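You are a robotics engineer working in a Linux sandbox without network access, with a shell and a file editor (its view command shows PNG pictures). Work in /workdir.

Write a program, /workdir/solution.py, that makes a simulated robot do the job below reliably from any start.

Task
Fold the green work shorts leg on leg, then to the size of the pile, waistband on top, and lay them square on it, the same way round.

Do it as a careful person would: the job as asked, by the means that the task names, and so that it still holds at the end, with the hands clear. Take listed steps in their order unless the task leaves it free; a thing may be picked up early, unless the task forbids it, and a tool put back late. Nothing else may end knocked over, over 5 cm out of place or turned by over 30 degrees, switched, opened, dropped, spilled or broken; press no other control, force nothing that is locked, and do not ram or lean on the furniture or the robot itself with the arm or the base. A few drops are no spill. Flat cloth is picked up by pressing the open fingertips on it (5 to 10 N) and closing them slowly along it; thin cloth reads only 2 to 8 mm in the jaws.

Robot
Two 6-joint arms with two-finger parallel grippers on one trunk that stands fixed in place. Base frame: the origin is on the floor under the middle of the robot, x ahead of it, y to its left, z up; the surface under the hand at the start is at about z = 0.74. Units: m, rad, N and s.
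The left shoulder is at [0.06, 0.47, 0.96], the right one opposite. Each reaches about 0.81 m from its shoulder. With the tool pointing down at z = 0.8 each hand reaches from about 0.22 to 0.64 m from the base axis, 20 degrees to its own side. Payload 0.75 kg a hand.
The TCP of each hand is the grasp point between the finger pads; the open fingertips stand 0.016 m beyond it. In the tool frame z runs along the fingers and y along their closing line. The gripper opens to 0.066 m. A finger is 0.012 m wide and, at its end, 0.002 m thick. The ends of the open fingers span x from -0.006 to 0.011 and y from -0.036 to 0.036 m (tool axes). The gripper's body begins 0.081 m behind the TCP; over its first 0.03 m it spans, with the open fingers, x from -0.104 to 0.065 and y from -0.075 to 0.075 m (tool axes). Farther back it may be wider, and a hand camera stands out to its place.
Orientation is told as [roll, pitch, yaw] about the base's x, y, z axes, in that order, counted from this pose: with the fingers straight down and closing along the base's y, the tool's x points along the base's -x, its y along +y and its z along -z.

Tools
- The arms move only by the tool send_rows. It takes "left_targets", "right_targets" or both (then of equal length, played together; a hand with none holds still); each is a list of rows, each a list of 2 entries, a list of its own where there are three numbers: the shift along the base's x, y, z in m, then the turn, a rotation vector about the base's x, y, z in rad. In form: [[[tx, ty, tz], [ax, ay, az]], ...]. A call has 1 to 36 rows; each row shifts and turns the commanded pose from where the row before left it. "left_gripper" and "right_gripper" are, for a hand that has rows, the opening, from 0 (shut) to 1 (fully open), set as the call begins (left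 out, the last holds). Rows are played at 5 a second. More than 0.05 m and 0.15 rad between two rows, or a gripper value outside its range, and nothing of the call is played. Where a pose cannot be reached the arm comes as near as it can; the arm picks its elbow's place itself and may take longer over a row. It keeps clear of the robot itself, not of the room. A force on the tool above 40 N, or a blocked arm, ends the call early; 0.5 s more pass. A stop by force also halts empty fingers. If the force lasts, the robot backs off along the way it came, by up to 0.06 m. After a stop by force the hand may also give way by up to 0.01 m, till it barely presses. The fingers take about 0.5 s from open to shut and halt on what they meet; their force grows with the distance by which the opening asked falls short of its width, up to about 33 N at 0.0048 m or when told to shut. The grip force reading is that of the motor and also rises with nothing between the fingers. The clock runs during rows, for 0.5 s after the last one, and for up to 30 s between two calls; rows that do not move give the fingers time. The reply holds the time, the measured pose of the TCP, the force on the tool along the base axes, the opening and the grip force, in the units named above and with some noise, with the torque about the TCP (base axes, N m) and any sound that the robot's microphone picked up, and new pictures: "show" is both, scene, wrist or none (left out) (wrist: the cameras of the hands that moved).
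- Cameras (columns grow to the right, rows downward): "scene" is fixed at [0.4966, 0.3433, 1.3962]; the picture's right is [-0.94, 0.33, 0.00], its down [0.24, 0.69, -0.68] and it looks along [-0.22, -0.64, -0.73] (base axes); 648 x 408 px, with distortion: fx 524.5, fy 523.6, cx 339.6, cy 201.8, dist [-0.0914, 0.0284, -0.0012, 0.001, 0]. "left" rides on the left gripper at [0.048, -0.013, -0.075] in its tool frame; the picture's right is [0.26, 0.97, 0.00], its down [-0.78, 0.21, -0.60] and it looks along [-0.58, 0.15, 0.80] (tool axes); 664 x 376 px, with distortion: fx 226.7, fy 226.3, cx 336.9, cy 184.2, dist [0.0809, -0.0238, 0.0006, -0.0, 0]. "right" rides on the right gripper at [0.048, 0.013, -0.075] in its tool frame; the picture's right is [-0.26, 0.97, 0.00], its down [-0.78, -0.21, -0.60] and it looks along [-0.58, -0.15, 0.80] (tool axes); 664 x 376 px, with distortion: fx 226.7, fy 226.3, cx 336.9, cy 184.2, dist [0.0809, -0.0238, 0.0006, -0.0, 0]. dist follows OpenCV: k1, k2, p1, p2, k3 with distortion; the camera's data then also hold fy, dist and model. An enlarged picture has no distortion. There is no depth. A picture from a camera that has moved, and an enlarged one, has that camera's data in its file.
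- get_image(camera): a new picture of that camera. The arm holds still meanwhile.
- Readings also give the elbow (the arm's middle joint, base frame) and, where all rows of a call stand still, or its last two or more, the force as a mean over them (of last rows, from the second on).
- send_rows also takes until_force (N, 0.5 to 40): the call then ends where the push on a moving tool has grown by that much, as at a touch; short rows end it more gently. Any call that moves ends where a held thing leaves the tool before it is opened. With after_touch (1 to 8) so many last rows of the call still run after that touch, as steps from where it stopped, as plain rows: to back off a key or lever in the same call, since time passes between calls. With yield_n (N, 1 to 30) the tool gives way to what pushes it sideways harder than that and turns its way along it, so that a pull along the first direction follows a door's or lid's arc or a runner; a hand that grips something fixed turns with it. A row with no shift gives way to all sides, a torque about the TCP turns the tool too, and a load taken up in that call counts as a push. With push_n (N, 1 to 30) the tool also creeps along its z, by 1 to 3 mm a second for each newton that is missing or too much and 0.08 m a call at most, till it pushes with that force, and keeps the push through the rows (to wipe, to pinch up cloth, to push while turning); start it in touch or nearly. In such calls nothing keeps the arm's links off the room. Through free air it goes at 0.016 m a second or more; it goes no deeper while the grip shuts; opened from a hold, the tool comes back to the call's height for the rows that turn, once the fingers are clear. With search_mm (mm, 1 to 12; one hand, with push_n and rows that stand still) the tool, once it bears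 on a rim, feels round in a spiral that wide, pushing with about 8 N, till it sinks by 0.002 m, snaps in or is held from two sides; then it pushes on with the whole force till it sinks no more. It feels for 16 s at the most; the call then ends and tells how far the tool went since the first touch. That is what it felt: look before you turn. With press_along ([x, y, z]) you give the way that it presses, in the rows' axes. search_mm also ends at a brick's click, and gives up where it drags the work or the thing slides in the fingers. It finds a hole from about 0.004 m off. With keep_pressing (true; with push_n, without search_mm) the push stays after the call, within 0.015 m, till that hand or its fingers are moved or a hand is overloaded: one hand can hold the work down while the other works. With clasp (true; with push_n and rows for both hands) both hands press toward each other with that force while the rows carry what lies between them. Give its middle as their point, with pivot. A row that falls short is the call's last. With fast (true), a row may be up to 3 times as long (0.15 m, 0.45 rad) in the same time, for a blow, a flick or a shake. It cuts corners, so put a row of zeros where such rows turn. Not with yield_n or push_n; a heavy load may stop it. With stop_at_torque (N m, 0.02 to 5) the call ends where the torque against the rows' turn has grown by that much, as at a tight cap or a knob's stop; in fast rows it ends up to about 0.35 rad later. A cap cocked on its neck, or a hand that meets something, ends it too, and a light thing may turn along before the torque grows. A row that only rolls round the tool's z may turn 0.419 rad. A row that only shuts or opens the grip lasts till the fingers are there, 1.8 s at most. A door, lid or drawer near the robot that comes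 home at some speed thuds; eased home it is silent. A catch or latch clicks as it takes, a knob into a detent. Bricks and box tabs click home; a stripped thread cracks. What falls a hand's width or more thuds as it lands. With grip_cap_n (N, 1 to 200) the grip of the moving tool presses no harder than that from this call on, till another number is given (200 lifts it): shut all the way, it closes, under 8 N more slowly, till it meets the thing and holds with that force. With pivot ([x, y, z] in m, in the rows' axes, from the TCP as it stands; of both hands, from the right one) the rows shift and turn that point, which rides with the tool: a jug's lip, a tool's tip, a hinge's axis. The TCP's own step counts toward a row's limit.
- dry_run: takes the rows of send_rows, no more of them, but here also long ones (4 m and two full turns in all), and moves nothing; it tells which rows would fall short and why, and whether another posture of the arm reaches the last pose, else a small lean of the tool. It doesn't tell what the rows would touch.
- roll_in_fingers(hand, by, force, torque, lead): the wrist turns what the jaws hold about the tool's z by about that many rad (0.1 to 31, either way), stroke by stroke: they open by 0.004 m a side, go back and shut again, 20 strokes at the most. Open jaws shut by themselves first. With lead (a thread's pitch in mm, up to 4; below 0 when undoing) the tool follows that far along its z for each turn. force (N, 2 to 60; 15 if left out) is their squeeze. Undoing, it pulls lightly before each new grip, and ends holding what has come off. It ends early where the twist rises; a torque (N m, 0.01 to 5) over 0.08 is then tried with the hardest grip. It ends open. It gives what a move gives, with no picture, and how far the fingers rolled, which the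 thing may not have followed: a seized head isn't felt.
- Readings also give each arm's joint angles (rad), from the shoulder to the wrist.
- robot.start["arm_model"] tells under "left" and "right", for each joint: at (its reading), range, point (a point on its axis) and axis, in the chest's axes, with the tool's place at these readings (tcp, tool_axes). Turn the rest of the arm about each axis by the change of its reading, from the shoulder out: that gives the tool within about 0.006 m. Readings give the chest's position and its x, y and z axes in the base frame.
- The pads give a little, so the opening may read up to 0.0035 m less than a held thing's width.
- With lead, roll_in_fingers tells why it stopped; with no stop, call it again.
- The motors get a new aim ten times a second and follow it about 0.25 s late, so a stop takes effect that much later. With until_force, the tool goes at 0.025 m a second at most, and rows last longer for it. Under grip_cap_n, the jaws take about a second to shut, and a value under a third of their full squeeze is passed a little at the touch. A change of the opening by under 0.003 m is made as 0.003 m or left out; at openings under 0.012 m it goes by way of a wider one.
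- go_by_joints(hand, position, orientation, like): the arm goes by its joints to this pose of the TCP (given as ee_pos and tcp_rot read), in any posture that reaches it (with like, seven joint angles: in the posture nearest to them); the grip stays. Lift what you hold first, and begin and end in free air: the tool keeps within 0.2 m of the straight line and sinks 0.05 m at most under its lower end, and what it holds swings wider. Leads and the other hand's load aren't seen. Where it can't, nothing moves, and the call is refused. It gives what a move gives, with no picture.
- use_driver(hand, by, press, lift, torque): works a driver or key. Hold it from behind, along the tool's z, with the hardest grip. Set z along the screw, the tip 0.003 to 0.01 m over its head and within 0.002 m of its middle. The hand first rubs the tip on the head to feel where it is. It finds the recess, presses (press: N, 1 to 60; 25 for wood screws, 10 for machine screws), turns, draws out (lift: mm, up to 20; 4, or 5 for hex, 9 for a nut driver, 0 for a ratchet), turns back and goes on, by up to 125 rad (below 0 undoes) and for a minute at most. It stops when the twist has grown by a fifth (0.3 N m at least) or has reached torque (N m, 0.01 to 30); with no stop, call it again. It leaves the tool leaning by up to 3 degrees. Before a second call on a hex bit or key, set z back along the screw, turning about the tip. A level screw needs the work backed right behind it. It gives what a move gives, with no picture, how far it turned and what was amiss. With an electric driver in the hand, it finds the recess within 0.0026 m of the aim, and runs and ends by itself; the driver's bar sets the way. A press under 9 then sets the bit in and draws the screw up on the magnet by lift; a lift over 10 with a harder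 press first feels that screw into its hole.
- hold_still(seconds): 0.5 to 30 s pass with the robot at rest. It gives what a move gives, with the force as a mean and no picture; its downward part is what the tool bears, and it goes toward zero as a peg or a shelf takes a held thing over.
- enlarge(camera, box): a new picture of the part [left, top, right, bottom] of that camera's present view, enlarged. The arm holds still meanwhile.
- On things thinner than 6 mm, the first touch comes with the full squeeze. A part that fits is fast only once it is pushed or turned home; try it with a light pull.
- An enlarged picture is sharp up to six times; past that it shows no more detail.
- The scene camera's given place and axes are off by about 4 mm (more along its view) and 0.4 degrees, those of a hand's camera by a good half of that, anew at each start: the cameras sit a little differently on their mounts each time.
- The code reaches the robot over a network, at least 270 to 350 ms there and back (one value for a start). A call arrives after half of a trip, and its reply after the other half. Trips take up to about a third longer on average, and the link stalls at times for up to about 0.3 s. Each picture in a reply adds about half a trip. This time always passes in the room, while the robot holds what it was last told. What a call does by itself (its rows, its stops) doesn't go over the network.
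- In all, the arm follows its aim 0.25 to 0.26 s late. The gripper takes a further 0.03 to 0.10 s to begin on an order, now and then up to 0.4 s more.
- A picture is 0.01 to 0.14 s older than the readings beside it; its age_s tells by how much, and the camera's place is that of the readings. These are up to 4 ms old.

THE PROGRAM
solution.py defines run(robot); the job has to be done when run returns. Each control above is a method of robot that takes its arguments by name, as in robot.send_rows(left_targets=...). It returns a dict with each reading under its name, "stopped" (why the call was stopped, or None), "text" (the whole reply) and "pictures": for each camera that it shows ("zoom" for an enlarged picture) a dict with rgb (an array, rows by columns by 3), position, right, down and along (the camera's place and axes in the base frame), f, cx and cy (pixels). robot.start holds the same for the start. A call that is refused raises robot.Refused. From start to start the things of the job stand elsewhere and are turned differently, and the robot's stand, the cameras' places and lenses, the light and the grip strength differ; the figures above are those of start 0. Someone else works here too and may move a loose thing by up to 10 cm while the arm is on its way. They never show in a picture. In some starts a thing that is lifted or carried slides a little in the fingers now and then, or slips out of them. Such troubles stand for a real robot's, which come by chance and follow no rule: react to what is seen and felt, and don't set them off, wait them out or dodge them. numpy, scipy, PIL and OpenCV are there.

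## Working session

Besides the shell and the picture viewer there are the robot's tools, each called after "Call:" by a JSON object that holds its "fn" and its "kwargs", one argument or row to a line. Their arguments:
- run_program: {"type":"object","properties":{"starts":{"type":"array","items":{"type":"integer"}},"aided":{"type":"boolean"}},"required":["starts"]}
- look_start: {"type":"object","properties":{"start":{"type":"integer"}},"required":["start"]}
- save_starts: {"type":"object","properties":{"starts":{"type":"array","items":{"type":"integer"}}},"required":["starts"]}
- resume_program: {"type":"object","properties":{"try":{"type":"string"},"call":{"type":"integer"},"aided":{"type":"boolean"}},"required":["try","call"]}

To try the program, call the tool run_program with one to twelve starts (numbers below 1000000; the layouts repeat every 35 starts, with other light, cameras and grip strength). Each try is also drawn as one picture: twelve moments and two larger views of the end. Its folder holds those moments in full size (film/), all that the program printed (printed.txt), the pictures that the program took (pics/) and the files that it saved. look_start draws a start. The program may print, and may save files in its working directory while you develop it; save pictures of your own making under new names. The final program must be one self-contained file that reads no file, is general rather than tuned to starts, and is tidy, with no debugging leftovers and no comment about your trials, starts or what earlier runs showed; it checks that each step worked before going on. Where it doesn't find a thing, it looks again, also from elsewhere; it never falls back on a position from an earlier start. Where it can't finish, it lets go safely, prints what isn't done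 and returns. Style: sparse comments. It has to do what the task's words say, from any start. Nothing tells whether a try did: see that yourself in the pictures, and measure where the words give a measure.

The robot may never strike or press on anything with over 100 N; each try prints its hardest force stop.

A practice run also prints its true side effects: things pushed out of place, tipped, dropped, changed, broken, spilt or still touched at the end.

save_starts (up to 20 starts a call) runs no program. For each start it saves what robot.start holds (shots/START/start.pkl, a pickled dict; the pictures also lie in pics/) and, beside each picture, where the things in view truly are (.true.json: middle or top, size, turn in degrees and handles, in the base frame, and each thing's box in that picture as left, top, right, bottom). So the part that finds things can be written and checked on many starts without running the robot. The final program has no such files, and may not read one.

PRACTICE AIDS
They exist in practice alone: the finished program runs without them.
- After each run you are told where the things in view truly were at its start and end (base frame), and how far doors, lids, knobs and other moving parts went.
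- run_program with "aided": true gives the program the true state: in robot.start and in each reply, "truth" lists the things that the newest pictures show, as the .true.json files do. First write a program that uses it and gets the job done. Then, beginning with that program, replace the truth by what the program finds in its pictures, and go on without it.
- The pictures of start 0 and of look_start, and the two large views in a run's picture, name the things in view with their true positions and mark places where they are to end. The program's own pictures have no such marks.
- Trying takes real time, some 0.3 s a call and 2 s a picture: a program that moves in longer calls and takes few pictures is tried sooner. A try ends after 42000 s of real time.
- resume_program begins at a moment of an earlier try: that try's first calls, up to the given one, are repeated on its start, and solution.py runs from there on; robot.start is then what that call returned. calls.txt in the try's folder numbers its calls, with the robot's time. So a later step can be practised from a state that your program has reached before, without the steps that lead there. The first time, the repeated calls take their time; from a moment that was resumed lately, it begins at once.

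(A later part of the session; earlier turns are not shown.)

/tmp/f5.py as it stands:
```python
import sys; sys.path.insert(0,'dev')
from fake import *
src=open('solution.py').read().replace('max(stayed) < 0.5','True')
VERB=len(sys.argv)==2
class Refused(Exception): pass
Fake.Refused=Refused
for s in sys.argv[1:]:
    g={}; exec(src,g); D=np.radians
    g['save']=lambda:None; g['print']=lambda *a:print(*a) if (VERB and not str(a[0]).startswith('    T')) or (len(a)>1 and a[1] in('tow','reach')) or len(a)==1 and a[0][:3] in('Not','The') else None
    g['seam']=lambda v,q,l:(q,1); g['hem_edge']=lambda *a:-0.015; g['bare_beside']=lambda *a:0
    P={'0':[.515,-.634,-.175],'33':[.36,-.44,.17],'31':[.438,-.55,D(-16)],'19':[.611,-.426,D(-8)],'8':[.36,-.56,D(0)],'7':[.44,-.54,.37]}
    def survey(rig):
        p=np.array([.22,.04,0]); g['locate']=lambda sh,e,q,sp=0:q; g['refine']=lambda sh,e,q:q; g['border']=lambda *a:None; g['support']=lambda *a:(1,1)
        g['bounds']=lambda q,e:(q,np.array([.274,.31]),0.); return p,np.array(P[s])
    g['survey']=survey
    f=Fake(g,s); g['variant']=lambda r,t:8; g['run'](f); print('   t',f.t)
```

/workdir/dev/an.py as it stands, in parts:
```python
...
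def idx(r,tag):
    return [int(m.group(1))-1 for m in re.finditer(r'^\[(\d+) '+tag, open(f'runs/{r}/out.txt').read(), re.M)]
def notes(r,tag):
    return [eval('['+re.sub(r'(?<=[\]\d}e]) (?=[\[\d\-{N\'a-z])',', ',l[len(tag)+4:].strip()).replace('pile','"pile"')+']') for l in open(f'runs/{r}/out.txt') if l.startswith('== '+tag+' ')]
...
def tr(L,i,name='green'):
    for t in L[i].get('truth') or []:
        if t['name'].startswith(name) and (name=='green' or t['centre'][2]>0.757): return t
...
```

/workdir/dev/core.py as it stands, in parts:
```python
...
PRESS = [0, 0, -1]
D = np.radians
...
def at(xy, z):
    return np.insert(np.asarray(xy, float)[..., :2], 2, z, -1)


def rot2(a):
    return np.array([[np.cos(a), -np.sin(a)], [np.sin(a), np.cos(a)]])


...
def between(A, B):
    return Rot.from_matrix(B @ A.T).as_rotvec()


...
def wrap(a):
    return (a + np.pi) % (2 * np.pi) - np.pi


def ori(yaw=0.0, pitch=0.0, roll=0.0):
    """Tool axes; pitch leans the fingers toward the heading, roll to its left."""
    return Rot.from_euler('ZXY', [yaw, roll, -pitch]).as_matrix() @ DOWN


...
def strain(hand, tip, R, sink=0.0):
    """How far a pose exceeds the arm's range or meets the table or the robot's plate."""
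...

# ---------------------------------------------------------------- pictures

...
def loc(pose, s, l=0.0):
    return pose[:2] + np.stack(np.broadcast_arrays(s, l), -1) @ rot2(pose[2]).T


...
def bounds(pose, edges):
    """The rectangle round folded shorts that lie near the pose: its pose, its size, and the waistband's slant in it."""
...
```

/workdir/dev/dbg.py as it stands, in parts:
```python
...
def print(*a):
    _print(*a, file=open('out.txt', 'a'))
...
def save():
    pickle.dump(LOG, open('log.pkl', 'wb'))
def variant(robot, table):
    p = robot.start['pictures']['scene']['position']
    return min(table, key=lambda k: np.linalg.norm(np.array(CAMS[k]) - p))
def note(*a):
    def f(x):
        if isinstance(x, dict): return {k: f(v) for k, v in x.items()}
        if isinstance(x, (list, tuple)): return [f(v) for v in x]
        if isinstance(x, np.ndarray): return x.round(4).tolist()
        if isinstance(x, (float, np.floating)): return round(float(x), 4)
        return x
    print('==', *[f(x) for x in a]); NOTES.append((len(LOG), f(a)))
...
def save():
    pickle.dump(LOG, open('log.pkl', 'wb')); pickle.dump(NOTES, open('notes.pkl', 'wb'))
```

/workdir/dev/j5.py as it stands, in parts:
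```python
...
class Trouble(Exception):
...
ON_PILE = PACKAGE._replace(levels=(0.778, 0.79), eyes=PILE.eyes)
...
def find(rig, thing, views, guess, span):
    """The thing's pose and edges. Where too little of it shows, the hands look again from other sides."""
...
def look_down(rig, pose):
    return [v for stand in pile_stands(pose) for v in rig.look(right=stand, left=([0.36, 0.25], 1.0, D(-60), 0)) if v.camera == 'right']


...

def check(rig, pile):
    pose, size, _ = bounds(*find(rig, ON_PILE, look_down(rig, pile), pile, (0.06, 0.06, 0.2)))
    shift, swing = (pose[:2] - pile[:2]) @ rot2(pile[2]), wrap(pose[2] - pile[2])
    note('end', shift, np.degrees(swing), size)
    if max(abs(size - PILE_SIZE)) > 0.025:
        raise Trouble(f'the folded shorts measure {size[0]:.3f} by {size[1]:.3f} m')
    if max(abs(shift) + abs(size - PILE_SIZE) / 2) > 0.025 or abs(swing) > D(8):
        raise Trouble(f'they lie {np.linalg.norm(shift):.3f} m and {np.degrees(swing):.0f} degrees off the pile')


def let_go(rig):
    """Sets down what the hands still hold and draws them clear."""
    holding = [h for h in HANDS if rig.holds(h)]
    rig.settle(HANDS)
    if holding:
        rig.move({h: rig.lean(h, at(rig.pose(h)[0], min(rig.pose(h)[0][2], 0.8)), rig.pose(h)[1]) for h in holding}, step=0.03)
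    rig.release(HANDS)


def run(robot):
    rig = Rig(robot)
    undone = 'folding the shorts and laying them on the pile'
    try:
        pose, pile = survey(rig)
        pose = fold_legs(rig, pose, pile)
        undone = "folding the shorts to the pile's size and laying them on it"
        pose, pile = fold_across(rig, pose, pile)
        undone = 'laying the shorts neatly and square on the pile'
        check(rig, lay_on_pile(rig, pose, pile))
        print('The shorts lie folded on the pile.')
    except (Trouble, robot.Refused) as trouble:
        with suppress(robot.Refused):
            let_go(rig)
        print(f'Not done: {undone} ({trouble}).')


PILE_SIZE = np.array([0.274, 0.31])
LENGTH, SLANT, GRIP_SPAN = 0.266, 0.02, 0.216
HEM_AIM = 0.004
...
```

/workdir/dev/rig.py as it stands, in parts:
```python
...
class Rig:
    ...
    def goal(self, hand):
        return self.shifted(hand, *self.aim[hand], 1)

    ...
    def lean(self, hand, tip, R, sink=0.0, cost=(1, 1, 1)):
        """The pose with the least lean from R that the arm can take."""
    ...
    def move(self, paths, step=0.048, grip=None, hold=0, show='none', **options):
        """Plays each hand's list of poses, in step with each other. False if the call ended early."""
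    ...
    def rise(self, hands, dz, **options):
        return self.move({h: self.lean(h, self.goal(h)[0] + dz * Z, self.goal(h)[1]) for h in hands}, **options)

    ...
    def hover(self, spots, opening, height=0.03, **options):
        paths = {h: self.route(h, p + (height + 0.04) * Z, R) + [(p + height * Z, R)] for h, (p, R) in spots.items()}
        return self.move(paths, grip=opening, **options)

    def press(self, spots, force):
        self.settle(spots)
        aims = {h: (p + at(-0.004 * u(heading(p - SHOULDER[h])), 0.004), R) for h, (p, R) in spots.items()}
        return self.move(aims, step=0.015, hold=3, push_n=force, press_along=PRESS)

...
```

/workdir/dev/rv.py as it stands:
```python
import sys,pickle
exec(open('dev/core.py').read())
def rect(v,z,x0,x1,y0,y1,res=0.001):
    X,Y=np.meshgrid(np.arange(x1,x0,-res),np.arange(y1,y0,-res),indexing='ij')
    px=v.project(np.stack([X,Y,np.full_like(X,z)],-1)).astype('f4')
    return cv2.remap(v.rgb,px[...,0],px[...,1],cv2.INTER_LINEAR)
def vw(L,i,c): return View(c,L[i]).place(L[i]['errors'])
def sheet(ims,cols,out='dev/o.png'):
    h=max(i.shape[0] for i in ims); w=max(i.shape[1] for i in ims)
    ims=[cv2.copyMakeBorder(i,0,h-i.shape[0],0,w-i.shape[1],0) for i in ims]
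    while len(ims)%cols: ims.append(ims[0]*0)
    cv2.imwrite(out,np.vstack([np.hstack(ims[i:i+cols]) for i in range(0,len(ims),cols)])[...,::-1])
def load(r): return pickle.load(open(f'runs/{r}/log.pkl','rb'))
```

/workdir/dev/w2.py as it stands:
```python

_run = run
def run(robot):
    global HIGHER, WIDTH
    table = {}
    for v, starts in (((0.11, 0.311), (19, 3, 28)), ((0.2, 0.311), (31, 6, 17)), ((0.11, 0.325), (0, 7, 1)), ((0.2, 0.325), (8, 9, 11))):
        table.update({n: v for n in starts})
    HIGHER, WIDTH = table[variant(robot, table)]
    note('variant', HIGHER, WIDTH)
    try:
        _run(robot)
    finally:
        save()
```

```bash
cd /workdir; cp dev/j5.py dev/j6.py; python3 - <<'E'
p='dev/j6.py'; s=open(p).read()
a=s.index('def check('); b=s.index('def let_go')
s=s[:a]+'''def nudge(rig, pose, pile):
    """Drags the shorts under the fingertips, at the place from which they turn and shift best toward the pile."""
    middle = loc(pose, *MASS)
    shift, swing = loc(pile, *MASS) - middle, wrap(pile[2] - pose[2])
    plans = []
    for s, l in PLACES:
        tip = at(loc(pose, s, l), 0.785)
        lever = rot2(np.pi / 2) @ (tip[:2] - middle)
        t, miss = np.linalg.lstsq(np.vstack([np.eye(2), 0.2 * lever / GYRATION**2]), np.r_[shift, 0.2 * swing], rcond=None)[:2]
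        spot = rig.lean('right', tip, ori(pose[2]), 0.02)
        plans.append((np.sqrt(miss[0]) + 0.01 * np.linalg.norm(between(spot[1], ori(pose[2]))) + rig.strain('right', *spot, 0.01),
                      spot, t + lever * (lever @ t) / GYRATION**2, (s, l)))
    miss, spot, way, place = min(plans, key=lambda plan: plan[0])
    rig.hover({'right': spot}, 0)
    rig.press({'right': spot}, FORCE)
    start = rig.pose('right')[0]
    for _ in range(3):
        rest = start[:2] + way - rig.pose('right')[0][:2]
        if np.linalg.norm(rest) > 0.003:
            tip, R = rig.goal('right')
            rig.move({'right': (tip + at(rest, 0), R)}, step=0.008, hold=1, push_n=FORCE, press_along=PRESS)
    note('nudge', place, way @ rot2(pile[2]), (rig.pose('right')[0] - start)[:2] @ rot2(pile[2]), miss, start - spot[0])
    rig.rise(['right'], 0.08)


def square_up(rig, pile):
    for attempt in range(3):
        pose, size, _ = bounds(*find(rig, ON_PILE, look_down(rig, pile), pile, (0.06, 0.06, 0.2)))
        shift, swing = (pose[:2] - pile[:2]) @ rot2(pile[2]), wrap(pose[2] - pile[2])
        note('end', shift, np.degrees(swing), size)
        off = abs(shift) + abs(swing) * size[::-1] / 2
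        if attempt == 2 or max(off) < 0.007:
            break
        nudge(rig, pose, pile)
    if max(abs(size - PILE_SIZE)) > 0.025:
        raise Trouble(f'the folded shorts measure {size[0]:.3f} by {size[1]:.3f} m')
    if max(off + abs(size - PILE_SIZE) / 2) > 0.025:
        raise Trouble(f'they lie {np.linalg.norm(shift):.3f} m and {np.degrees(swing):.0f} degrees off the pile')


'''+s[b:]
s=s.replace("check(rig, lay_on_pile","square_up(rig, lay_on_pile")
s=s.replace("0.266, 0.02, 0.216","0.261, 0.02, 0.216")
s+='''MASS, GYRATION, FORCE = (-0.012, 0.02), 0.105, 2
PLACES = [(s, l) for s in (-0.09, -0.05, -0.01, 0.03) for l in (-0.07, -0.03, 0.02, 0.07, 0.115) if s < 0 or l > 0]
'''
open(p,'w').write(s)
open('dev/w2.py','w').write('''
_run = run
def run(robot):
    global LEAD, FORCE
    table = {}
    for v, starts in (((-5, 1), (19, 33, 4)), ((5, 1), (13, 22, 23)), ((-5, 3), (0, 9, 16)), ((5, 3), (8, 26, 7))):
        table.update({n: v for n in starts})
    a, FORCE = table[variant(robot, table)]
    LEAD = LEAD[0] - 0.09 * D(a), LEAD[1] + 0.11 * D(a), LEAD[2] + D(a)
    note('variant', a, FORCE)
    try:
        _run(robot)
    finally:
        save()
''')
E
python3 dev/build.py dev/core.py dev/rig.py dev/dbg.py dev/j6.py dev/w2.py; sed -i "s/g\['bounds'\]=lambda q,e:(q,/g['bounds']=lambda q,e:(q+[0.008,-0.006,-0.09],/" /tmp/f5.py; python3 /tmp/f5.py 19 2>&1 | tail -32 | cut -c1-200;  python3 /tmp/f5.py 33 2>&1 | grep -E "nudge|Not|The"
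```

```text
[57 nudge<square_up] t=116.3 wall=1  
    r [ 0.573 -0.306  0.789] [-13.2  -0.    0. ] err [0. 0. 8.] [0. 0. 0.] F [1.4, 0.7, 0.6] Tx 0.04 w 0.004
== nudge [-0.05, 0.115] [-0.0198, 0.0011] [-0.0198, 0.0011] 0.0006 [-0.0038, -0.0012, 0.004]
[58 rise<nudge] t=117.6 wall=1  
    r [ 0.573 -0.306  0.869] [-13.2  -0.    0. ] err [0. 0. 8.] [0. 0. 0.] F [1.4, 0.7, 0.6] Tx 0.04 w 0.004
[59 look<look_down] t=119.7 wall=1  
    r [ 0.581 -0.422  1.048] [-8.8  3.3  5.8] err [0. 0. 8.] [-0.  0.  0.] F [1.4, 0.7, 0.6] Tx 0.03 w 0.066
    l [0.36  0.25  1.008] [-60.  -0.   0.] err [-0.  0.  8.] [-0.  0.  0.] F [0.2, -1.1, -0.1] Tx -0.01 w 0.066
[60 look<look_down] t=123.0 wall=1  
    r [ 0.604 -0.334  1.048] [ 74.2  -2.5 -16.9] err [0. 0. 8.] [-0.  0.  0.] F [1.4, 0.7, 0.6] Tx -0.02 w 0.066
    l [0.36  0.25  1.008] [-60.  -0.   0.] err [-0.  0.  8.] [-0.  0.  0.] F [0.2, -1.1, -0.1] Tx -0.01 w 0.066
== find folded shorts [0.611, -0.426, -0.1396] [1, 1]
== end [0.0088, -0.0048] -5.1566 [0.274, 0.31]
[61 hover<nudge] t=126.3 wall=1  
    r [ 0.596 -0.309  0.823] [-13.2  -0.    0. ] err [0. 0. 8.] [-0. -0.  0.] F [1.4, 0.7, 0.6] Tx 0.04 w 0.004
[62 press<nudge] t=128.4 wall=1  
    r [ 0.593 -0.31   0.789] [-13.2  -0.    0. ] err [0. 0. 0.] [0. 0. 0.] F [1.4, 0.7, 0.6] Tx 0.04 w 0.004
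[63 nudge<square_up] t=130.1 wall=1  
    r [ 0.573 -0.306  0.789] [-13.2  -0.    0. ] err [0. 0. 8.] [0. 0. 0.] F [1.4, 0.7, 0.6] Tx 0.04 w 0.004
== nudge [-0.05, 0.115] [-0.0198, 0.0011] [-0.0198, 0.0011] 0.0006 [-0.0038, -0.0012, 0.004]
[64 rise<nudge] t=131.4 wall=1  
    r [ 0.573 -0.306  0.869] [-13.2  -0.    0. ] err [0. 0. 8.] [0. 0. 0.] F [1.4, 0.7, 0.6] Tx 0.04 w 0.004
[65 look<look_down] t=133.5 wall=1  
    r [ 0.581 -0.422  1.048] [-8.8  3.3  5.8] err [0. 0. 8.] [0. 0. 0.] F [1.4, 0.7, 0.6] Tx 0.03 w 0.066
    l [0.36  0.25  1.008] [-60.  -0.   0.] err [-0.  0.  8.] [-0.  0.  0.] F [0.2, -1.1, -0.1] Tx -0.01 w 0.066
[66 look<look_down] t=136.8 wall=1  
    r [ 0.604 -0.334  1.048] [ 74.2  -2.5 -16.9] err [0. 0. 8.] [-0.  0.  0.] F [1.4, 0.7, 0.6] Tx -0.02 w 0.066
    l [0.36  0.25  1.008] [-60.  -0.   0.] err [-0.  0.  8.] [-0.  0.  0.] F [0.2, -1.1, -0.1] Tx -0.01 w 0.066
== find folded shorts [0.611, -0.426, -0.1396] [1, 1]
== end [0.0088, -0.0048] -5.1566 [0.274, 0.31]
The shorts lie folded on the pile.
   t 136.79999999999995
[55 hover<nudge] t=110.1 wall=1  
[56 press<nudge] t=112.2 wall=1  
[57 nudge<square_up] t=113.9 wall=1  
== nudge [-0.01, 0.115] [-0.0178, 0.0073] [-0.0178, 0.0073] 0.0009 [-0.0036, -0.0017, 0.004]
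[58 rise<nudge] t=115.2 wall=1  
[61 hover<nudge] t=123.9 wall=1  
[62 press<nudge] t=126.0 wall=1  
[63 nudge<square_up] t=127.7 wall=1  
== nudge [-0.01, 0.115] [-0.0178, 0.0073] [-0.0178, 0.0073] 0.0009 [-0.0036, -0.0017, 0.004]
[64 rise<nudge] t=129.0 wall=1  
The shorts lie folded on the pile.
```

Call:
{"fn": "run_program", "kwargs": {
  "starts": [19,33,4,13,22,23,0,9,16,8,26,7],
  "aided": true
}}

```text
start 19: the program ran to its end; ended at 138 s after 60 calls; force stops 0; side effects: none; picture: runs/024_start19/film.png
truly, at the start (base frame, m): green work shorts middle [0.518, 0.12, 0.743], its own corners (two of the hem, then the upper outer ends) [[0.28, 0.437, 0.746], [0.28, -0.197, 0.746], [0.76, -0.079, 0.747], [0.759, 0.314, 0.751]], the middle of its top edge [0.76, 0.12, 0.742], 100% lying open
truly, at the end (base frame, m): green work shorts middle [0.602, -0.416, 0.782], its own corners (two of the hem, then the upper outer ends) [[0.653, -0.583, 0.793], [0.621, -0.594, 0.764], [0.745, -0.494, 0.788], [0.731, -0.497, 0.774]], the middle of its top edge [0.771, -0.318, 0.775], 31% lying open; folded work shorts middle [0.611, -0.426, 0.764], turned -98.0 degrees; folded work shorts middle [0.594, -0.417, 0.748], turned -100.0 degrees; laundry detergent middle [0.85, -0.57, 0.881], turned -82.0 degrees

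start 33: the program ran to its end; ended at 185 s after 79 calls; force stops 0; side effects: none; picture: runs/024_start33/film.png
truly, at the start (base frame, m): green work shorts middle [0.418, 0.12, 0.743], its own corners (two of the hem, then the upper outer ends) [[0.18, 0.437, 0.746], [0.18, -0.197, 0.746], [0.66, -0.079, 0.747], [0.659, 0.314, 0.751]], the middle of its top edge [0.66, 0.12, 0.742], 100% lying open
truly, at the end (base frame, m): green work shorts middle [0.339, -0.426, 0.782], its own corners (two of the hem, then the upper outer ends) [[0.439, -0.575, 0.786], [0.413, -0.59, 0.77], [0.49, -0.462, 0.795], [0.48, -0.475, 0.776]], the middle of its top edge [0.471, -0.294, 0.773], 30% lying open; folded work shorts middle [0.36, -0.434, 0.764], turned -79.0 degrees; folded work shorts middle [0.342, -0.433, 0.748], turned -82.0 degrees

start 4: the program ran to its end; ended at 183 s after 76 calls; force stops 0; side effects: none; picture: runs/024_start4/film.png
truly, at the start (base frame, m): green work shorts middle [0.418, -0.03, 0.743], its own corners (two of the hem, then the upper outer ends) [[0.18, 0.287, 0.746], [0.18, -0.347, 0.746], [0.66, -0.228, 0.747], [0.659, 0.165, 0.751]], the middle of its top edge [0.66, -0.03, 0.742], 100% lying open
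truly, at the end (base frame, m): green work shorts middle [0.357, -0.571, 0.782], its own corners (two of the hem, then the upper outer ends) [[0.436, -0.732, 0.778], [0.408, -0.726, 0.771], [0.507, -0.62, 0.795], [0.508, -0.616, 0.773]], the middle of its top edge [0.505, -0.439, 0.78], 30% lying open; folded work shorts middle [0.373, -0.568, 0.764], turned -87.0 degrees; folded work shorts middle [0.354, -0.57, 0.748], turned -90.0 degrees

start 13: the program ran to its end; ended at 178 s after 76 calls; force stops 0; side effects: none; picture: runs/024_start13/film.png
truly, at the start (base frame, m): green work shorts middle [0.447, 0.082, 0.743], its own corners (two of the hem, then the upper outer ends) [[0.229, 0.413, 0.747], [0.191, -0.22, 0.747], [0.676, -0.13, 0.747], [0.699, 0.262, 0.751]], the middle of its top edge [0.689, 0.068, 0.742], 100% lying open
truly, at the end (base frame, m): green work shorts middle [0.457, -0.527, 0.782], its own corners (two of the hem, then the upper outer ends) [[0.529, -0.702, 0.784], [0.497, -0.706, 0.773], [0.605, -0.577, 0.79], [0.593, -0.592, 0.777]], the middle of its top edge [0.607, -0.406, 0.773], 31% lying open; folded work shorts middle [0.476, -0.549, 0.764], turned -97.0 degrees; folded work shorts middle [0.458, -0.541, 0.748], turned -99.0 degrees; laundry detergent middle [0.75, -0.67, 0.881], turned -82.0 degrees

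start 22: the program ran to its end; ended at 176 s after 76 calls; force stops 0; side effects: none; picture: runs/024_start22/film.png
truly, at the start (base frame, m): green work shorts middle [0.468, 0.07, 0.743], its own corners (two of the hem, then the upper outer ends) [[0.23, 0.387, 0.746], [0.23, -0.247, 0.746], [0.71, -0.128, 0.747], [0.709, 0.265, 0.751]], the middle of its top edge [0.71, 0.07, 0.742], 100% lying open
truly, at the end (base frame, m): green work shorts middle [0.469, -0.473, 0.781], its own corners (two of the hem, then the upper outer ends) [[0.61, -0.584, 0.786], [0.59, -0.611, 0.773], [0.629, -0.44, 0.791], [0.618, -0.451, 0.773]], the middle of its top edge [0.536, -0.29, 0.775], 31% lying open; folded work shorts middle [0.502, -0.485, 0.764], turned -64.0 degrees; folded work shorts middle [0.474, -0.477, 0.748], turned -67.0 degrees

start 23: the program ran to its end; ended at 169 s after 79 calls; force stops 0; side effects: none; picture: runs/024_start23/film.png
truly, at the start (base frame, m): green work shorts middle [0.418, -0.03, 0.743], its own corners (two of the hem, then the upper outer ends) [[0.18, 0.287, 0.746], [0.18, -0.347, 0.746], [0.659, -0.229, 0.747], [0.659, 0.164, 0.751]], the middle of its top edge [0.66, -0.03, 0.742], 100% lying open
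truly, at the end (base frame, m): green work shorts middle [0.33, -0.525, 0.782], its own corners (two of the hem, then the upper outer ends) [[0.39, -0.704, 0.784], [0.356, -0.709, 0.773], [0.475, -0.586, 0.792], [0.463, -0.59, 0.774]], the middle of its top edge [0.484, -0.43, 0.782], 31% lying open; folded work shorts middle [0.351, -0.559, 0.764], turned -100.0 degrees; folded work shorts middle [0.336, -0.549, 0.748], turned -102.0 degrees

start 0: the program ran to its end; ended at 185 s after 75 calls; force stops 0; side effects: none; picture: runs/024_start0/film.png
truly, at the start (base frame, m): green work shorts middle [0.468, -0.08, 0.743], its own corners (two of the hem, then the upper outer ends) [[0.23, 0.237, 0.746], [0.23, -0.397, 0.746], [0.709, -0.279, 0.747], [0.709, 0.114, 0.751]], the middle of its top edge [0.71, -0.08, 0.742], 100% lying open
truly, at the end (base frame, m): green work shorts middle [0.516, -0.629, 0.781], its own corners (two of the hem, then the upper outer ends) [[0.525, -0.82, 0.771], [0.49, -0.817, 0.759], [0.648, -0.695, 0.788], [0.639, -0.71, 0.761]], the middle of its top edge [0.683, -0.532, 0.768], 31% lying open; folded work shorts middle [0.493, -0.633, 0.764], turned -105.0 degrees; folded work shorts middle [0.489, -0.623, 0.748], turned -105.0 degrees; laundry detergent middle [0.8, -0.77, 0.881], turned -82.0 degrees

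start 9: the program ran to its end; ended at 168 s after 73 calls; force stops 0; side effects: none; picture: runs/024_start9/film.png
truly, at the start (base frame, m): green work shorts middle [0.418, 0.02, 0.743], its own corners (two of the hem, then the upper outer ends) [[0.18, 0.337, 0.746], [0.18, -0.297, 0.746], [0.659, -0.179, 0.747], [0.659, 0.214, 0.751]], the middle of its top edge [0.66, 0.02, 0.742], 100% lying open
truly, at the end (base frame, m): green work shorts middle [0.408, -0.534, 0.782], its own corners (two of the hem, then the upper outer ends) [[0.458, -0.704, 0.794], [0.428, -0.717, 0.769], [0.553, -0.603, 0.795], [0.549, -0.596, 0.773]], the middle of its top edge [0.568, -0.427, 0.784], 31% lying open; folded work shorts middle [0.412, -0.548, 0.764], turned -93.0 degrees; folded work shorts middle [0.392, -0.544, 0.748], turned -96.0 degrees

start 16: the program ran to its end; ended at 174 s after 78 calls; force stops 0; side effects: none; picture: runs/024_start16/film.png
truly, at the start (base frame, m): green work shorts middle [0.418, 0.07, 0.743], its own corners (two of the hem, then the upper outer ends) [[0.18, 0.387, 0.746], [0.18, -0.247, 0.746], [0.659, -0.129, 0.747], [0.659, 0.264, 0.751]], the middle of its top edge [0.66, 0.07, 0.742], 100% lying open; folded work shorts middle [0.387, -0.466, 0.764], turned -68.0 degrees; folded work shorts middle [0.362, -0.46, 0.748], turned -71.0 degrees
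truly, at the end (base frame, m): green work shorts middle [0.371, -0.462, 0.782], its own corners (two of the hem, then the upper outer ends) [[0.481, -0.615, 0.774], [0.457, -0.623, 0.758], [0.526, -0.442, 0.8], [0.529, -0.461, 0.778]], the middle of its top edge [0.463, -0.289, 0.774], 31% lying open; folded work shorts middle [0.386, -0.467, 0.764], turned -69.0 degrees; folded work shorts middle [0.362, -0.46, 0.748], turned -71.0 degrees

start 8: the program ran to its end; ended at 189 s after 81 calls; force stops 0; side effects: none; picture: runs/024_start8/film.png
truly, at the start (base frame, m): green work shorts middle [0.418, 0.02, 0.743], its own corners (two of the hem, then the upper outer ends) [[0.18, 0.337, 0.746], [0.18, -0.297, 0.746], [0.659, -0.179, 0.747], [0.659, 0.214, 0.751]], the middle of its top edge [0.66, 0.02, 0.742], 100% lying open
truly, at the end (base frame, m): green work shorts middle [0.435, -0.5, 0.782], its own corners (two of the hem, then the upper outer ends) [[0.479, -0.682, 0.778], [0.444, -0.677, 0.774], [0.578, -0.573, 0.796], [0.568, -0.584, 0.778]], the middle of its top edge [0.6, -0.402, 0.773], 31% lying open; lid middle [0.75, -0.67, 1.006], turned -82.0 degrees; folded work shorts middle [0.455, -0.529, 0.764], turned -108.0 degrees; folded work shorts middle [0.447, -0.513, 0.748], turned -110.0 degrees

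start 26: the program ran to its end; ended at 175 s after 77 calls; force stops 0; side effects: none; picture: runs/024_start26/film.png
truly, at the start (base frame, m): green work shorts middle [0.469, 0.133, 0.743], its own corners (two of the hem, then the upper outer ends) [[0.242, 0.458, 0.746], [0.221, -0.176, 0.746], [0.704, -0.073, 0.747], [0.716, 0.319, 0.751]], the middle of its top edge [0.711, 0.125, 0.742], 100% lying open; folded work shorts middle [0.39, -0.453, 0.764], turned -90.0 degrees; folded work shorts middle [0.37, -0.455, 0.748], turned -93.0 degrees
truly, at the end (base frame, m): green work shorts middle [0.367, -0.424, 0.782], its own corners (two of the hem, then the upper outer ends) [[0.454, -0.574, 0.792], [0.426, -0.594, 0.774], [0.526, -0.473, 0.791], [0.52, -0.458, 0.773]], the middle of its top edge [0.51, -0.287, 0.782], 31% lying open; folded work shorts middle [0.39, -0.453, 0.764], turned -90.0 degrees; folded work shorts middle [0.37, -0.455, 0.748], turned -93.0 degrees

start 7: the program ran to its end; ended at 169 s after 78 calls; force stops 0; side effects: none; picture: runs/024_start7/film.png
truly, at the start (base frame, m): green work shorts middle [0.418, 0.02, 0.743], its own corners (two of the hem, then the upper outer ends) [[0.18, 0.337, 0.746], [0.18, -0.297, 0.746], [0.659, -0.179, 0.747], [0.659, 0.214, 0.751]], the middle of its top edge [0.66, 0.02, 0.742], 100% lying open
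truly, at the end (base frame, m): green work shorts middle [0.414, -0.527, 0.782], its own corners (two of the hem, then the upper outer ends) [[0.547, -0.652, 0.785], [0.521, -0.662, 0.773], [0.574, -0.512, 0.798], [0.57, -0.509, 0.774]], the middle of its top edge [0.493, -0.35, 0.775], 30% lying open; folded work shorts middle [0.444, -0.537, 0.764], turned -69.0 degrees; folded work shorts middle [0.42, -0.531, 0.748], turned -71.0 degrees
```

```bash
cd /workdir; cat > /tmp/p7.py <<'E'
exec(open('dev/an.py').read())
import glob
mm=lambda x:np.round(1000*np.array(x)).astype(int).tolist()
for d in sorted(glob.glob(f'runs/{sys.argv[1]}_start*'),key=lambda d:int(d.split('start')[1])):
    r=d[5:]; L=load(r); NN=pickle.load(open(d+'/notes.pkl','rb')); N={a[0]:(i,a) for i,a in NN}
    print(r,N.get('variant',[0,''])[1][1:])
    for i,a in NN:
        if a[0]=='end':
            P=[tr(L,k,'folded') for k in range(i) if tr(L,k,'folded')]; t=tr(L,i-1)
            g=lambda q:mm((np.array(q)[...,:2]-P[0]['centre'][:2])@rot2(D(P[0]['yaw']+90)))
            print('   end',mm(a[1]),round(a[2],1),mm(a[3]),'| pile',g(P[-1]['centre']),P[-1]['yaw']-P[0]['yaw'],*(['c',g(t['centre']),'neck',g(t['neck']),g(t['own_corners']),t['top_z']] if t else []))
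        if a[0]=='nudge': print('      nudge',a[1],mm(a[2]),mm(a[3]),mm(a[4]),mm(a[5]))
E
python3 /tmp/p7.py 024 | cut -c1-200
```

```text
024_start0 [-5, 3]
   end [-2, -10] -9.5 [271, 308] | pile [-22, -4] -5.0 c [4, -1] neck [164, 105] [[42, -182], [6, -185], [139, -74], [125, -68]] 0.814
      nudge [0.03, 0.115] [-22, 21] [-22, 19] 10 [-4, 3, -11]
   end [0, -7] -4.3 [271, 315] | pile [-22, -3] -5.0 c [1, 3] neck [152, 124] [[42, -182], [7, -185], [142, -45], [133, -58]] 0.814
      nudge [0.03, 0.115] [-10, 11] [-10, 9] 3 [-3, 2, -10]
   end [0, -7] -3.5 [271, 316] | pile [-22, -3] -5.0 c [0, 5] neck [148, 130] [[42, -181], [7, -185], [142, -37], [135, -53]] 0.814
024_start4 [-5, 1]
   end [0, -9] -3.3 [277, 295] | pile [0, 0] 0.0 c [-16, -3] neck [143, 117] [[54, -168], [27, -160], [130, -66], [132, -56]] 0.81
      nudge [0.03, 0.115] [-7, 11] [-7, 10] 1 [-5, 0, 0]
   end [-1, -8] -2.3 [278, 297] | pile [0, 0] 0.0 c [-16, -2] neck [139, 122] [[54, -167], [27, -160], [131, -59], [132, -55]] 0.81
      nudge [0.03, 0.115] [-4, 10] [-5, 7] 1 [-4, 2, 0]
   end [-1, -8] -2.3 [278, 297] | pile [0, 0] 0.0 c [-16, -2] neck [139, 122] [[54, -167], [27, -160], [131, -59], [132, -55]] 0.81
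024_start7 [5, 3]
   end [-14, 15] 3.1 [277, 293] | pile [0, 0] 0.0 c [-28, 22] neck [109, 164] [[55, -144], [27, -143], [124, -14], [124, -17]] 0.816
      nudge [0.03, 0.02] [15, -16] [14, -17] 0 [-2, 2, 0]
   end [-9, 10] 1.4 [278, 290] | pile [0, 0] 0.0 c [-25, 19] neck [112, 156] [[55, -144], [27, -144], [131, -25], [127, -19]] 0.819
      nudge [-0.09, 0.115] [12, -7] [13, -8] 2 [-3, 0, 0]
   end [-9, 8] 1.5 [278, 296] | pile [0, 0] 0.0 c [-24, 20] neck [113, 157] [[55, -144], [27, -144], [130, -23], [128, -19]] 0.809
024_start8 [5, 3]
   end [-14, 11] 7.4 [277, 302] | pile [0, 0] 0.0 c [-32, 23] neck [96, 170] [[71, -137], [36, -144], [122, 2], [122, -14]] 0.81
      nudge [-0.01, 0.115] [29, -8] [28, -8] 1 [-4, 1, -6]
   end [-11, 12] 5.4 [274, 300] | pile [0, 0] 0.0 c [-28, 22] neck [97, 167] [[70, -137], [35, -144], [126, -1], [124, -16]] 0.813
      nudge [0.03, 0.07] [18, -14] [17, -13] 1 [-3, 1, -6]
   end [-9, 12] 4.6 [275, 299] | pile [0, 0] 0.0 c [-28, 21] neck [99, 166] [[70, -138], [35, -144], [131, -4], [124, -17]] 0.814
024_start9 [-5, 3]
   end [12, 2] -4.7 [288, 308] | pile [0, 0] 0.0 c [4, 13] neck [169, 122] [[54, -154], [25, -168], [154, -55], [147, -46]] 0.814
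      nudge [-0.09, 0.07] [-18, -8] [-18, -8] 0 [-2, 0, 0]
   end [0, 4] -0.6 [295, 307] | pile [0, 0] 0.0 c [-5, 14] neck [149, 129] [[54, -153], [25, -168], [144, -48], [139, -41]] 0.813
024_start13 [5, 1]
   end [-9, 11] 2.6 [270, 301] | pile [0, 0] 0.0 c [-22, 21] neck [115, 157] [[71, -145], [40, -153], [129, -11], [120, -29]] 0.816
      nudge [-0.05, 0.115] [14, -8] [14, -8] 0 [-3, 0, 1]
   end [-8, 8] 2.2 [271, 308] | pile [0, 0] 0.0 c [-22, 20] neck [113, 158] [[71, -145], [40, -153], [129, -11], [120, -29]] 0.815
      nudge [-0.01, 0.07] [11, -7] [10, -6] 1 [-4, 0, 0]
   end [-8, 7] 2.6 [271, 309] | pile [0, 0] 0.0 c [-22, 20] neck [113, 158] [[71, -145], [40, -153], [131, -12], [121, -28]] 0.816
024_start16 [-5, 3]
   end [5, -5] -7.5 [279, 302] | pile [-1, -1] -1.0 c [-7, 4] neck [161, 114] [[31, -174], [5, -171], [140, -66], [134, -66]] 0.815
      nudge [0.03, 0.115] [-22, 12] [-22, 12] 5 [-4, 0, -4]
   end [2, -3] -6.4 [278, 304] | pile [-1, -1] -1.0 c [-10, 7] neck [145, 128] [[31, -173], [5, -171], [140, -45], [136, -57]] 0.815
      nudge [0.03, 0.115] [-18, 10] [-18, 10] 6 [-3, -1, -4]
   end [-4, 2] -2.4 [282, 309] | pile [-1, -1] -1.0 c [-13, 10] neck [137, 136] [[31, -173], [6, -172], [138, -30], [134, -49]] 0.813
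024_start19 [-5, 1]
   end [2, -2] -0.9 [270, 301] | pile [0, 0] 0.0 c [-10, 9] neck [143, 129] [[63, -150], [33, -165], [142, -49], [129, -54]] 0.819
024_start22 [5, 1]
   end [-14, 16] 3.1 [278, 306] | pile [0, 0] 0.0 c [-27, 29] neck [113, 167] [[53, -136], [24, -152], [128, -5], [116, -17]] 0.81
      nudge [0.03, 0.02] [15, -17] [15, -17] 1 [-4, 0, 0]
   end [-9, 13] 1.6 [279, 304] | pile [0, 0] 0.0 c [-24, 25] neck [115, 161] [[54, -136], [24, -152], [134, -15], [120, -19]] 0.813
      nudge [-0.05, 0.115] [12, -12] [12, -11] 1 [-4, -2, 0]
   end [-10, 14] 1.8 [278, 302] | pile [0, 0] 0.0 c [-24, 25] neck [116, 160] [[54, -136], [24, -152], [134, -15], [119, -20]] 0.81
024_start23 [5, 1]
   end [-12, 16] 2.3 [270, 304] | pile [0, 0] 0.0 c [-27, 30] neck [109, 150] [[64, -136], [31, -147], [126, -4], [116, -11]] 0.813
      nudge [-0.05, 0.115] [16, -14] [16, -14] 1 [-5, 0, 0]
   end [-12, 15] 1.6 [269, 305] | pile [0, 0] 0.0 c [-27, 30] neck [109, 150] [[64, -136], [31, -147], [127, -5], [116, -11]] 0.813
      nudge [-0.05, 0.115] [14, -14] [13, -15] 2 [-4, -1, 1]
   end [-12, 14] 1.8 [270, 305] | pile [0, 0] 0.0 c [-27, 30] neck [109, 150] [[64, -136], [31, -147], [127, -5], [116, -11]] 0.813
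024_start26 [5, 3]
   end [-8, 20] 2.7 [274, 302] | pile [0, 0] 0.0 c [-25, 32] neck [121, 170] [[65, -121], [36, -140], [133, -15], [128, -4]] 0.814
      nudge [-0.01, 0.07] [12, -19] [11, -19] 1 [-3, -1, -3]
   end [-6, 18] 1.9 [274, 300] | pile [0, 0] 0.0 c [-24, 30] neck [119, 167] [[64, -121], [36, -141], [136, -19], [130, -5]] 0.815
      nudge [-0.01, 0.07] [9, -17] [8, -17] 0 [-3, -2, -3]
   end [-6, 17] 1.8 [274, 300] | pile [0, 0] 0.0 c [-23, 29] neck [120, 166] [[64, -121], [36, -141], [136, -20], [130, -5]] 0.815
024_start33 [-5, 1]
   end [-3, 0] -9.8 [270, 293] | pile [0, 0] 0.0 c [-13, 11] neck [153, 104] [[52, -153], [24, -162], [127, -65], [112, -74]] 0.808
      nudge [-0.09, 0.115] [-26, -17] [-27, -15] 13 [-2, -2, 2]
   end [-12, 0] -6.6 [267, 288] | pile [0, 1] 1.0 c [-20, 14] neck [134, 120] [[53, -151], [25, -162], [122, -49], [110, -61]] 0.807
      nudge [-0.09, -0.07] [20, -13] [20, -12] 4 [-4, 0, 1]
   end [-10, -1] -5.8 [266, 289] | pile [0, 1] 1.0 c [-19, 13] neck [134, 120] [[53, -152], [25, -162], [123, -49], [111, -60]] 0.804
```

```bash
cd /workdir; cat > /tmp/p8.py <<'E'
exec(open('dev/an.py').read())
mm=lambda x:np.round(1000*np.array(x)).astype(int).tolist()
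ims=[]
for r in sys.argv[1:]:
    r=r.replace('_','_start'); L=load(r); NN=pickle.load(open(f'runs/{r}/notes.pkl','rb')); N={a[0]:(i,a) for i,a in NN}
    pile=np.array(N['halved'][1][5]); g=lambda q:mm((np.array(q)[...,:2]-pile[:2])@rot2(pile[2]))
    print(r)
    for i,a in NN:
        if a[0]=='follow': print('      follow',mm(a[1][:2]),round(np.degrees(a[1][2])),a[2:])
        if a[0]=='tow':
            t=tr(L,i-1); P=tr(L,i-1,'folded')
            print('  ',i,g(a[2]),round(a[2][2],3),round(a[4]-np.degrees(pile[2])),'hems',g(t['own_corners'][:2]),[c[2] for c in t['own_corners'][:2]],'neck',g(t['neck']),'pile',P and (g(P['centre']),P['yaw']))
    for i in idx(r,'tow<')[:4]:
        im=L[i]['pictures']['right']['rgb']; im=np.clip(im*(170/np.percentile(im[...,1],85)),0,255).astype('u1')[:250,80:580]
        ims.append(cv2.resize(im,None,fx=0.75,fy=0.75,interpolation=cv2.INTER_AREA))
sheet(ims,4)
E
python3 /tmp/p8.py 024_0 022_8 023_43 023_35 024_19
```

```text
024_start0
      follow [3, -2] 0 [0.0162, 0.8366]
   50 [145, 17] 0.81 52 hems [[307, 68], [290, 21]] [0.753, 0.742] neck [155, 350] pile ([-2, 1], -100.0)
      follow [-2, 2] 0 [0.0018, 0.368]
   51 [8, -45] 0.837 1 hems [[158, -122], [113, -137]] [0.752, 0.742] neck [231, 188] pile ([-6, 1], -101.0)
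      follow [-12, -3] -2 [0.1975, 0.2226]
   52 [-40, -31] 0.835 -13 hems [[93, -138], [53, -150]] [0.771, 0.773] neck [229, 146] pile ([-6, 1], -101.0)
      follow [-8, 11] -1 [0.2388, 0.3357]
   53 [-86, -39] 0.82 -16 hems [[49, -155], [11, -158]] [0.776, 0.773] neck [203, 115] pile ([-21, -2], -105.0)
      follow [-23, 7] -5 [0.2585, 0.3196]
   54 [-112, -85] 0.805 -7 hems [[41, -182], [4, -184]] [0.773, 0.76] neck [162, 106] pile ([-24, -3], -105.0)
022_start8
      follow [5, 7] 1 [0.1293, 0.4722]
   55 [134, 44] 0.817 64 hems [[271, 146], [261, 101]] [0.751, 0.742] neck [79, 368] pile ([2, 0], -108.0)
      follow [6, 1] 0 [0.018, 0.3842]
   56 [-11, -42] 0.843 5 hems [[152, -80], [118, -96]] [0.751, 0.748] neck [190, 204] pile ([2, 0], -108.0)
      follow [-1, -2] -1 [0.0018, 0.3806]
   57 [-50, -44] 0.827 2 hems [[109, -110], [74, -118]] [0.754, 0.75] neck [198, 162] pile ([-21, 0], -118.0)
   58 [-84, -60] 0.814 -2 hems [[81, -133], [47, -141]] [0.767, 0.76] neck [180, 134] pile ([-21, 0], -118.0)
   59 [-108, -91] 0.799 0 hems [[62, -156], [28, -164]] [0.768, 0.758] neck [162, 112] pile ([-21, 0], -118.0)
023_start43
      follow [10, 5] 1 [0.2029, 0.4434]
   53 [81, -4] 0.822 38 hems [[243, 8], [213, -24]] [0.745, 0.741] neck [189, 307] pile ([4, 0], -108.0)
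      follow [7, -1] -1 [0.0233, 0.3752]
   54 [12, -26] 0.843 12 hems [[156, -83], [118, -92]] [0.749, 0.748] neck [212, 222] pile ([4, 0], -108.0)
      follow [-2, 8] 0 [-0.0539, 0.1777]
   55 [-51, -35] 0.83 0 hems [[95, -122], [59, -128]] [0.782, 0.773] neck [201, 169] pile ([4, 0], -108.0)
      follow [-6, -12] -1 [0.0844, 0.2675]
   56 [-86, -55] 0.814 -2 hems [[62, -144], [27, -149]] [0.787, 0.774] neck [176, 142] pile ([4, 0], -108.0)
      follow [-4, -15] -2 [0.0575, 0.2747]
   57 [-117, -80] 0.798 -2 hems [[35, -168], [1, -171]] [0.784, 0.764] neck [161, 117] pile ([4, 0], -108.0)
023_start35
      follow [12, 10] -1 [0.4129, 0.4955]
   51 [116, 24] 0.815 50 hems [[270, 81], [253, 44]] [0.755, 0.742] neck [136, 357] pile ([0, 1], -100.0)
      follow [4, 0] 0 [-0.0036, 0.3178]
   52 [43, -38] 0.849 27 hems [[202, -31], [171, -60]] [0.751, 0.741] neck [158, 263] pile ([0, 1], -100.0)
      follow [-2, 0] -1 [0.0018, 0.2585]
   53 [-44, -47] 0.821 4 hems [[126, -92], [96, -110]] [0.783, 0.771] neck [159, 209] pile ([0, 1], -100.0)
      follow [-2, -5] 0 [0.0, 0.1634]
   54 [-84, -63] 0.814 -2 hems [[83, -121], [52, -136]] [0.787, 0.773] neck [156, 175] pile ([0, 1], -100.0)
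      follow [-1, -3] 1 [0.018, 0.1939]
   55 [-117, -86] 0.799 -2 hems [[54, -144], [23, -158]] [0.788, 0.772] neck [133, 147] pile ([0, 1], -100.0)
024_start19
      follow [4, 14] -1 [0.298, 0.711]
   49 [113, 6] 0.827 66 hems [[243, 115], [191, 70]] [0.752, 0.741] neck [58, 332] pile ([-4, 4], -98.0)
      follow [5, 6] -1 [0.1113, 0.3142]
   50 [37, -55] 0.823 32 hems [[202, -8], [126, -29]] [0.755, 0.742] neck [120, 262] pile ([-4, 4], -98.0)
      follow [-7, 1] -3 [0.0036, 0.3878]
   51 [-30, -88] 0.821 13 hems [[137, -88], [87, -91]] [0.758, 0.743] neck [135, 197] pile ([-4, 4], -98.0)
      follow [-8, 6] -1 [0.1885, 0.3196]
   52 [-69, -96] 0.812 3 hems [[103, -119], [71, -133]] [0.786, 0.759] neck [141, 171] pile ([-4, 4], -98.0)
      follow [-6, 9] 0 [0.0, 0.289]
   53 [-110, -98] 0.801 -7 hems [[59, -146], [29, -161]] [0.794, 0.765] neck [140, 132] pile ([-4, 4], -98.0)
```

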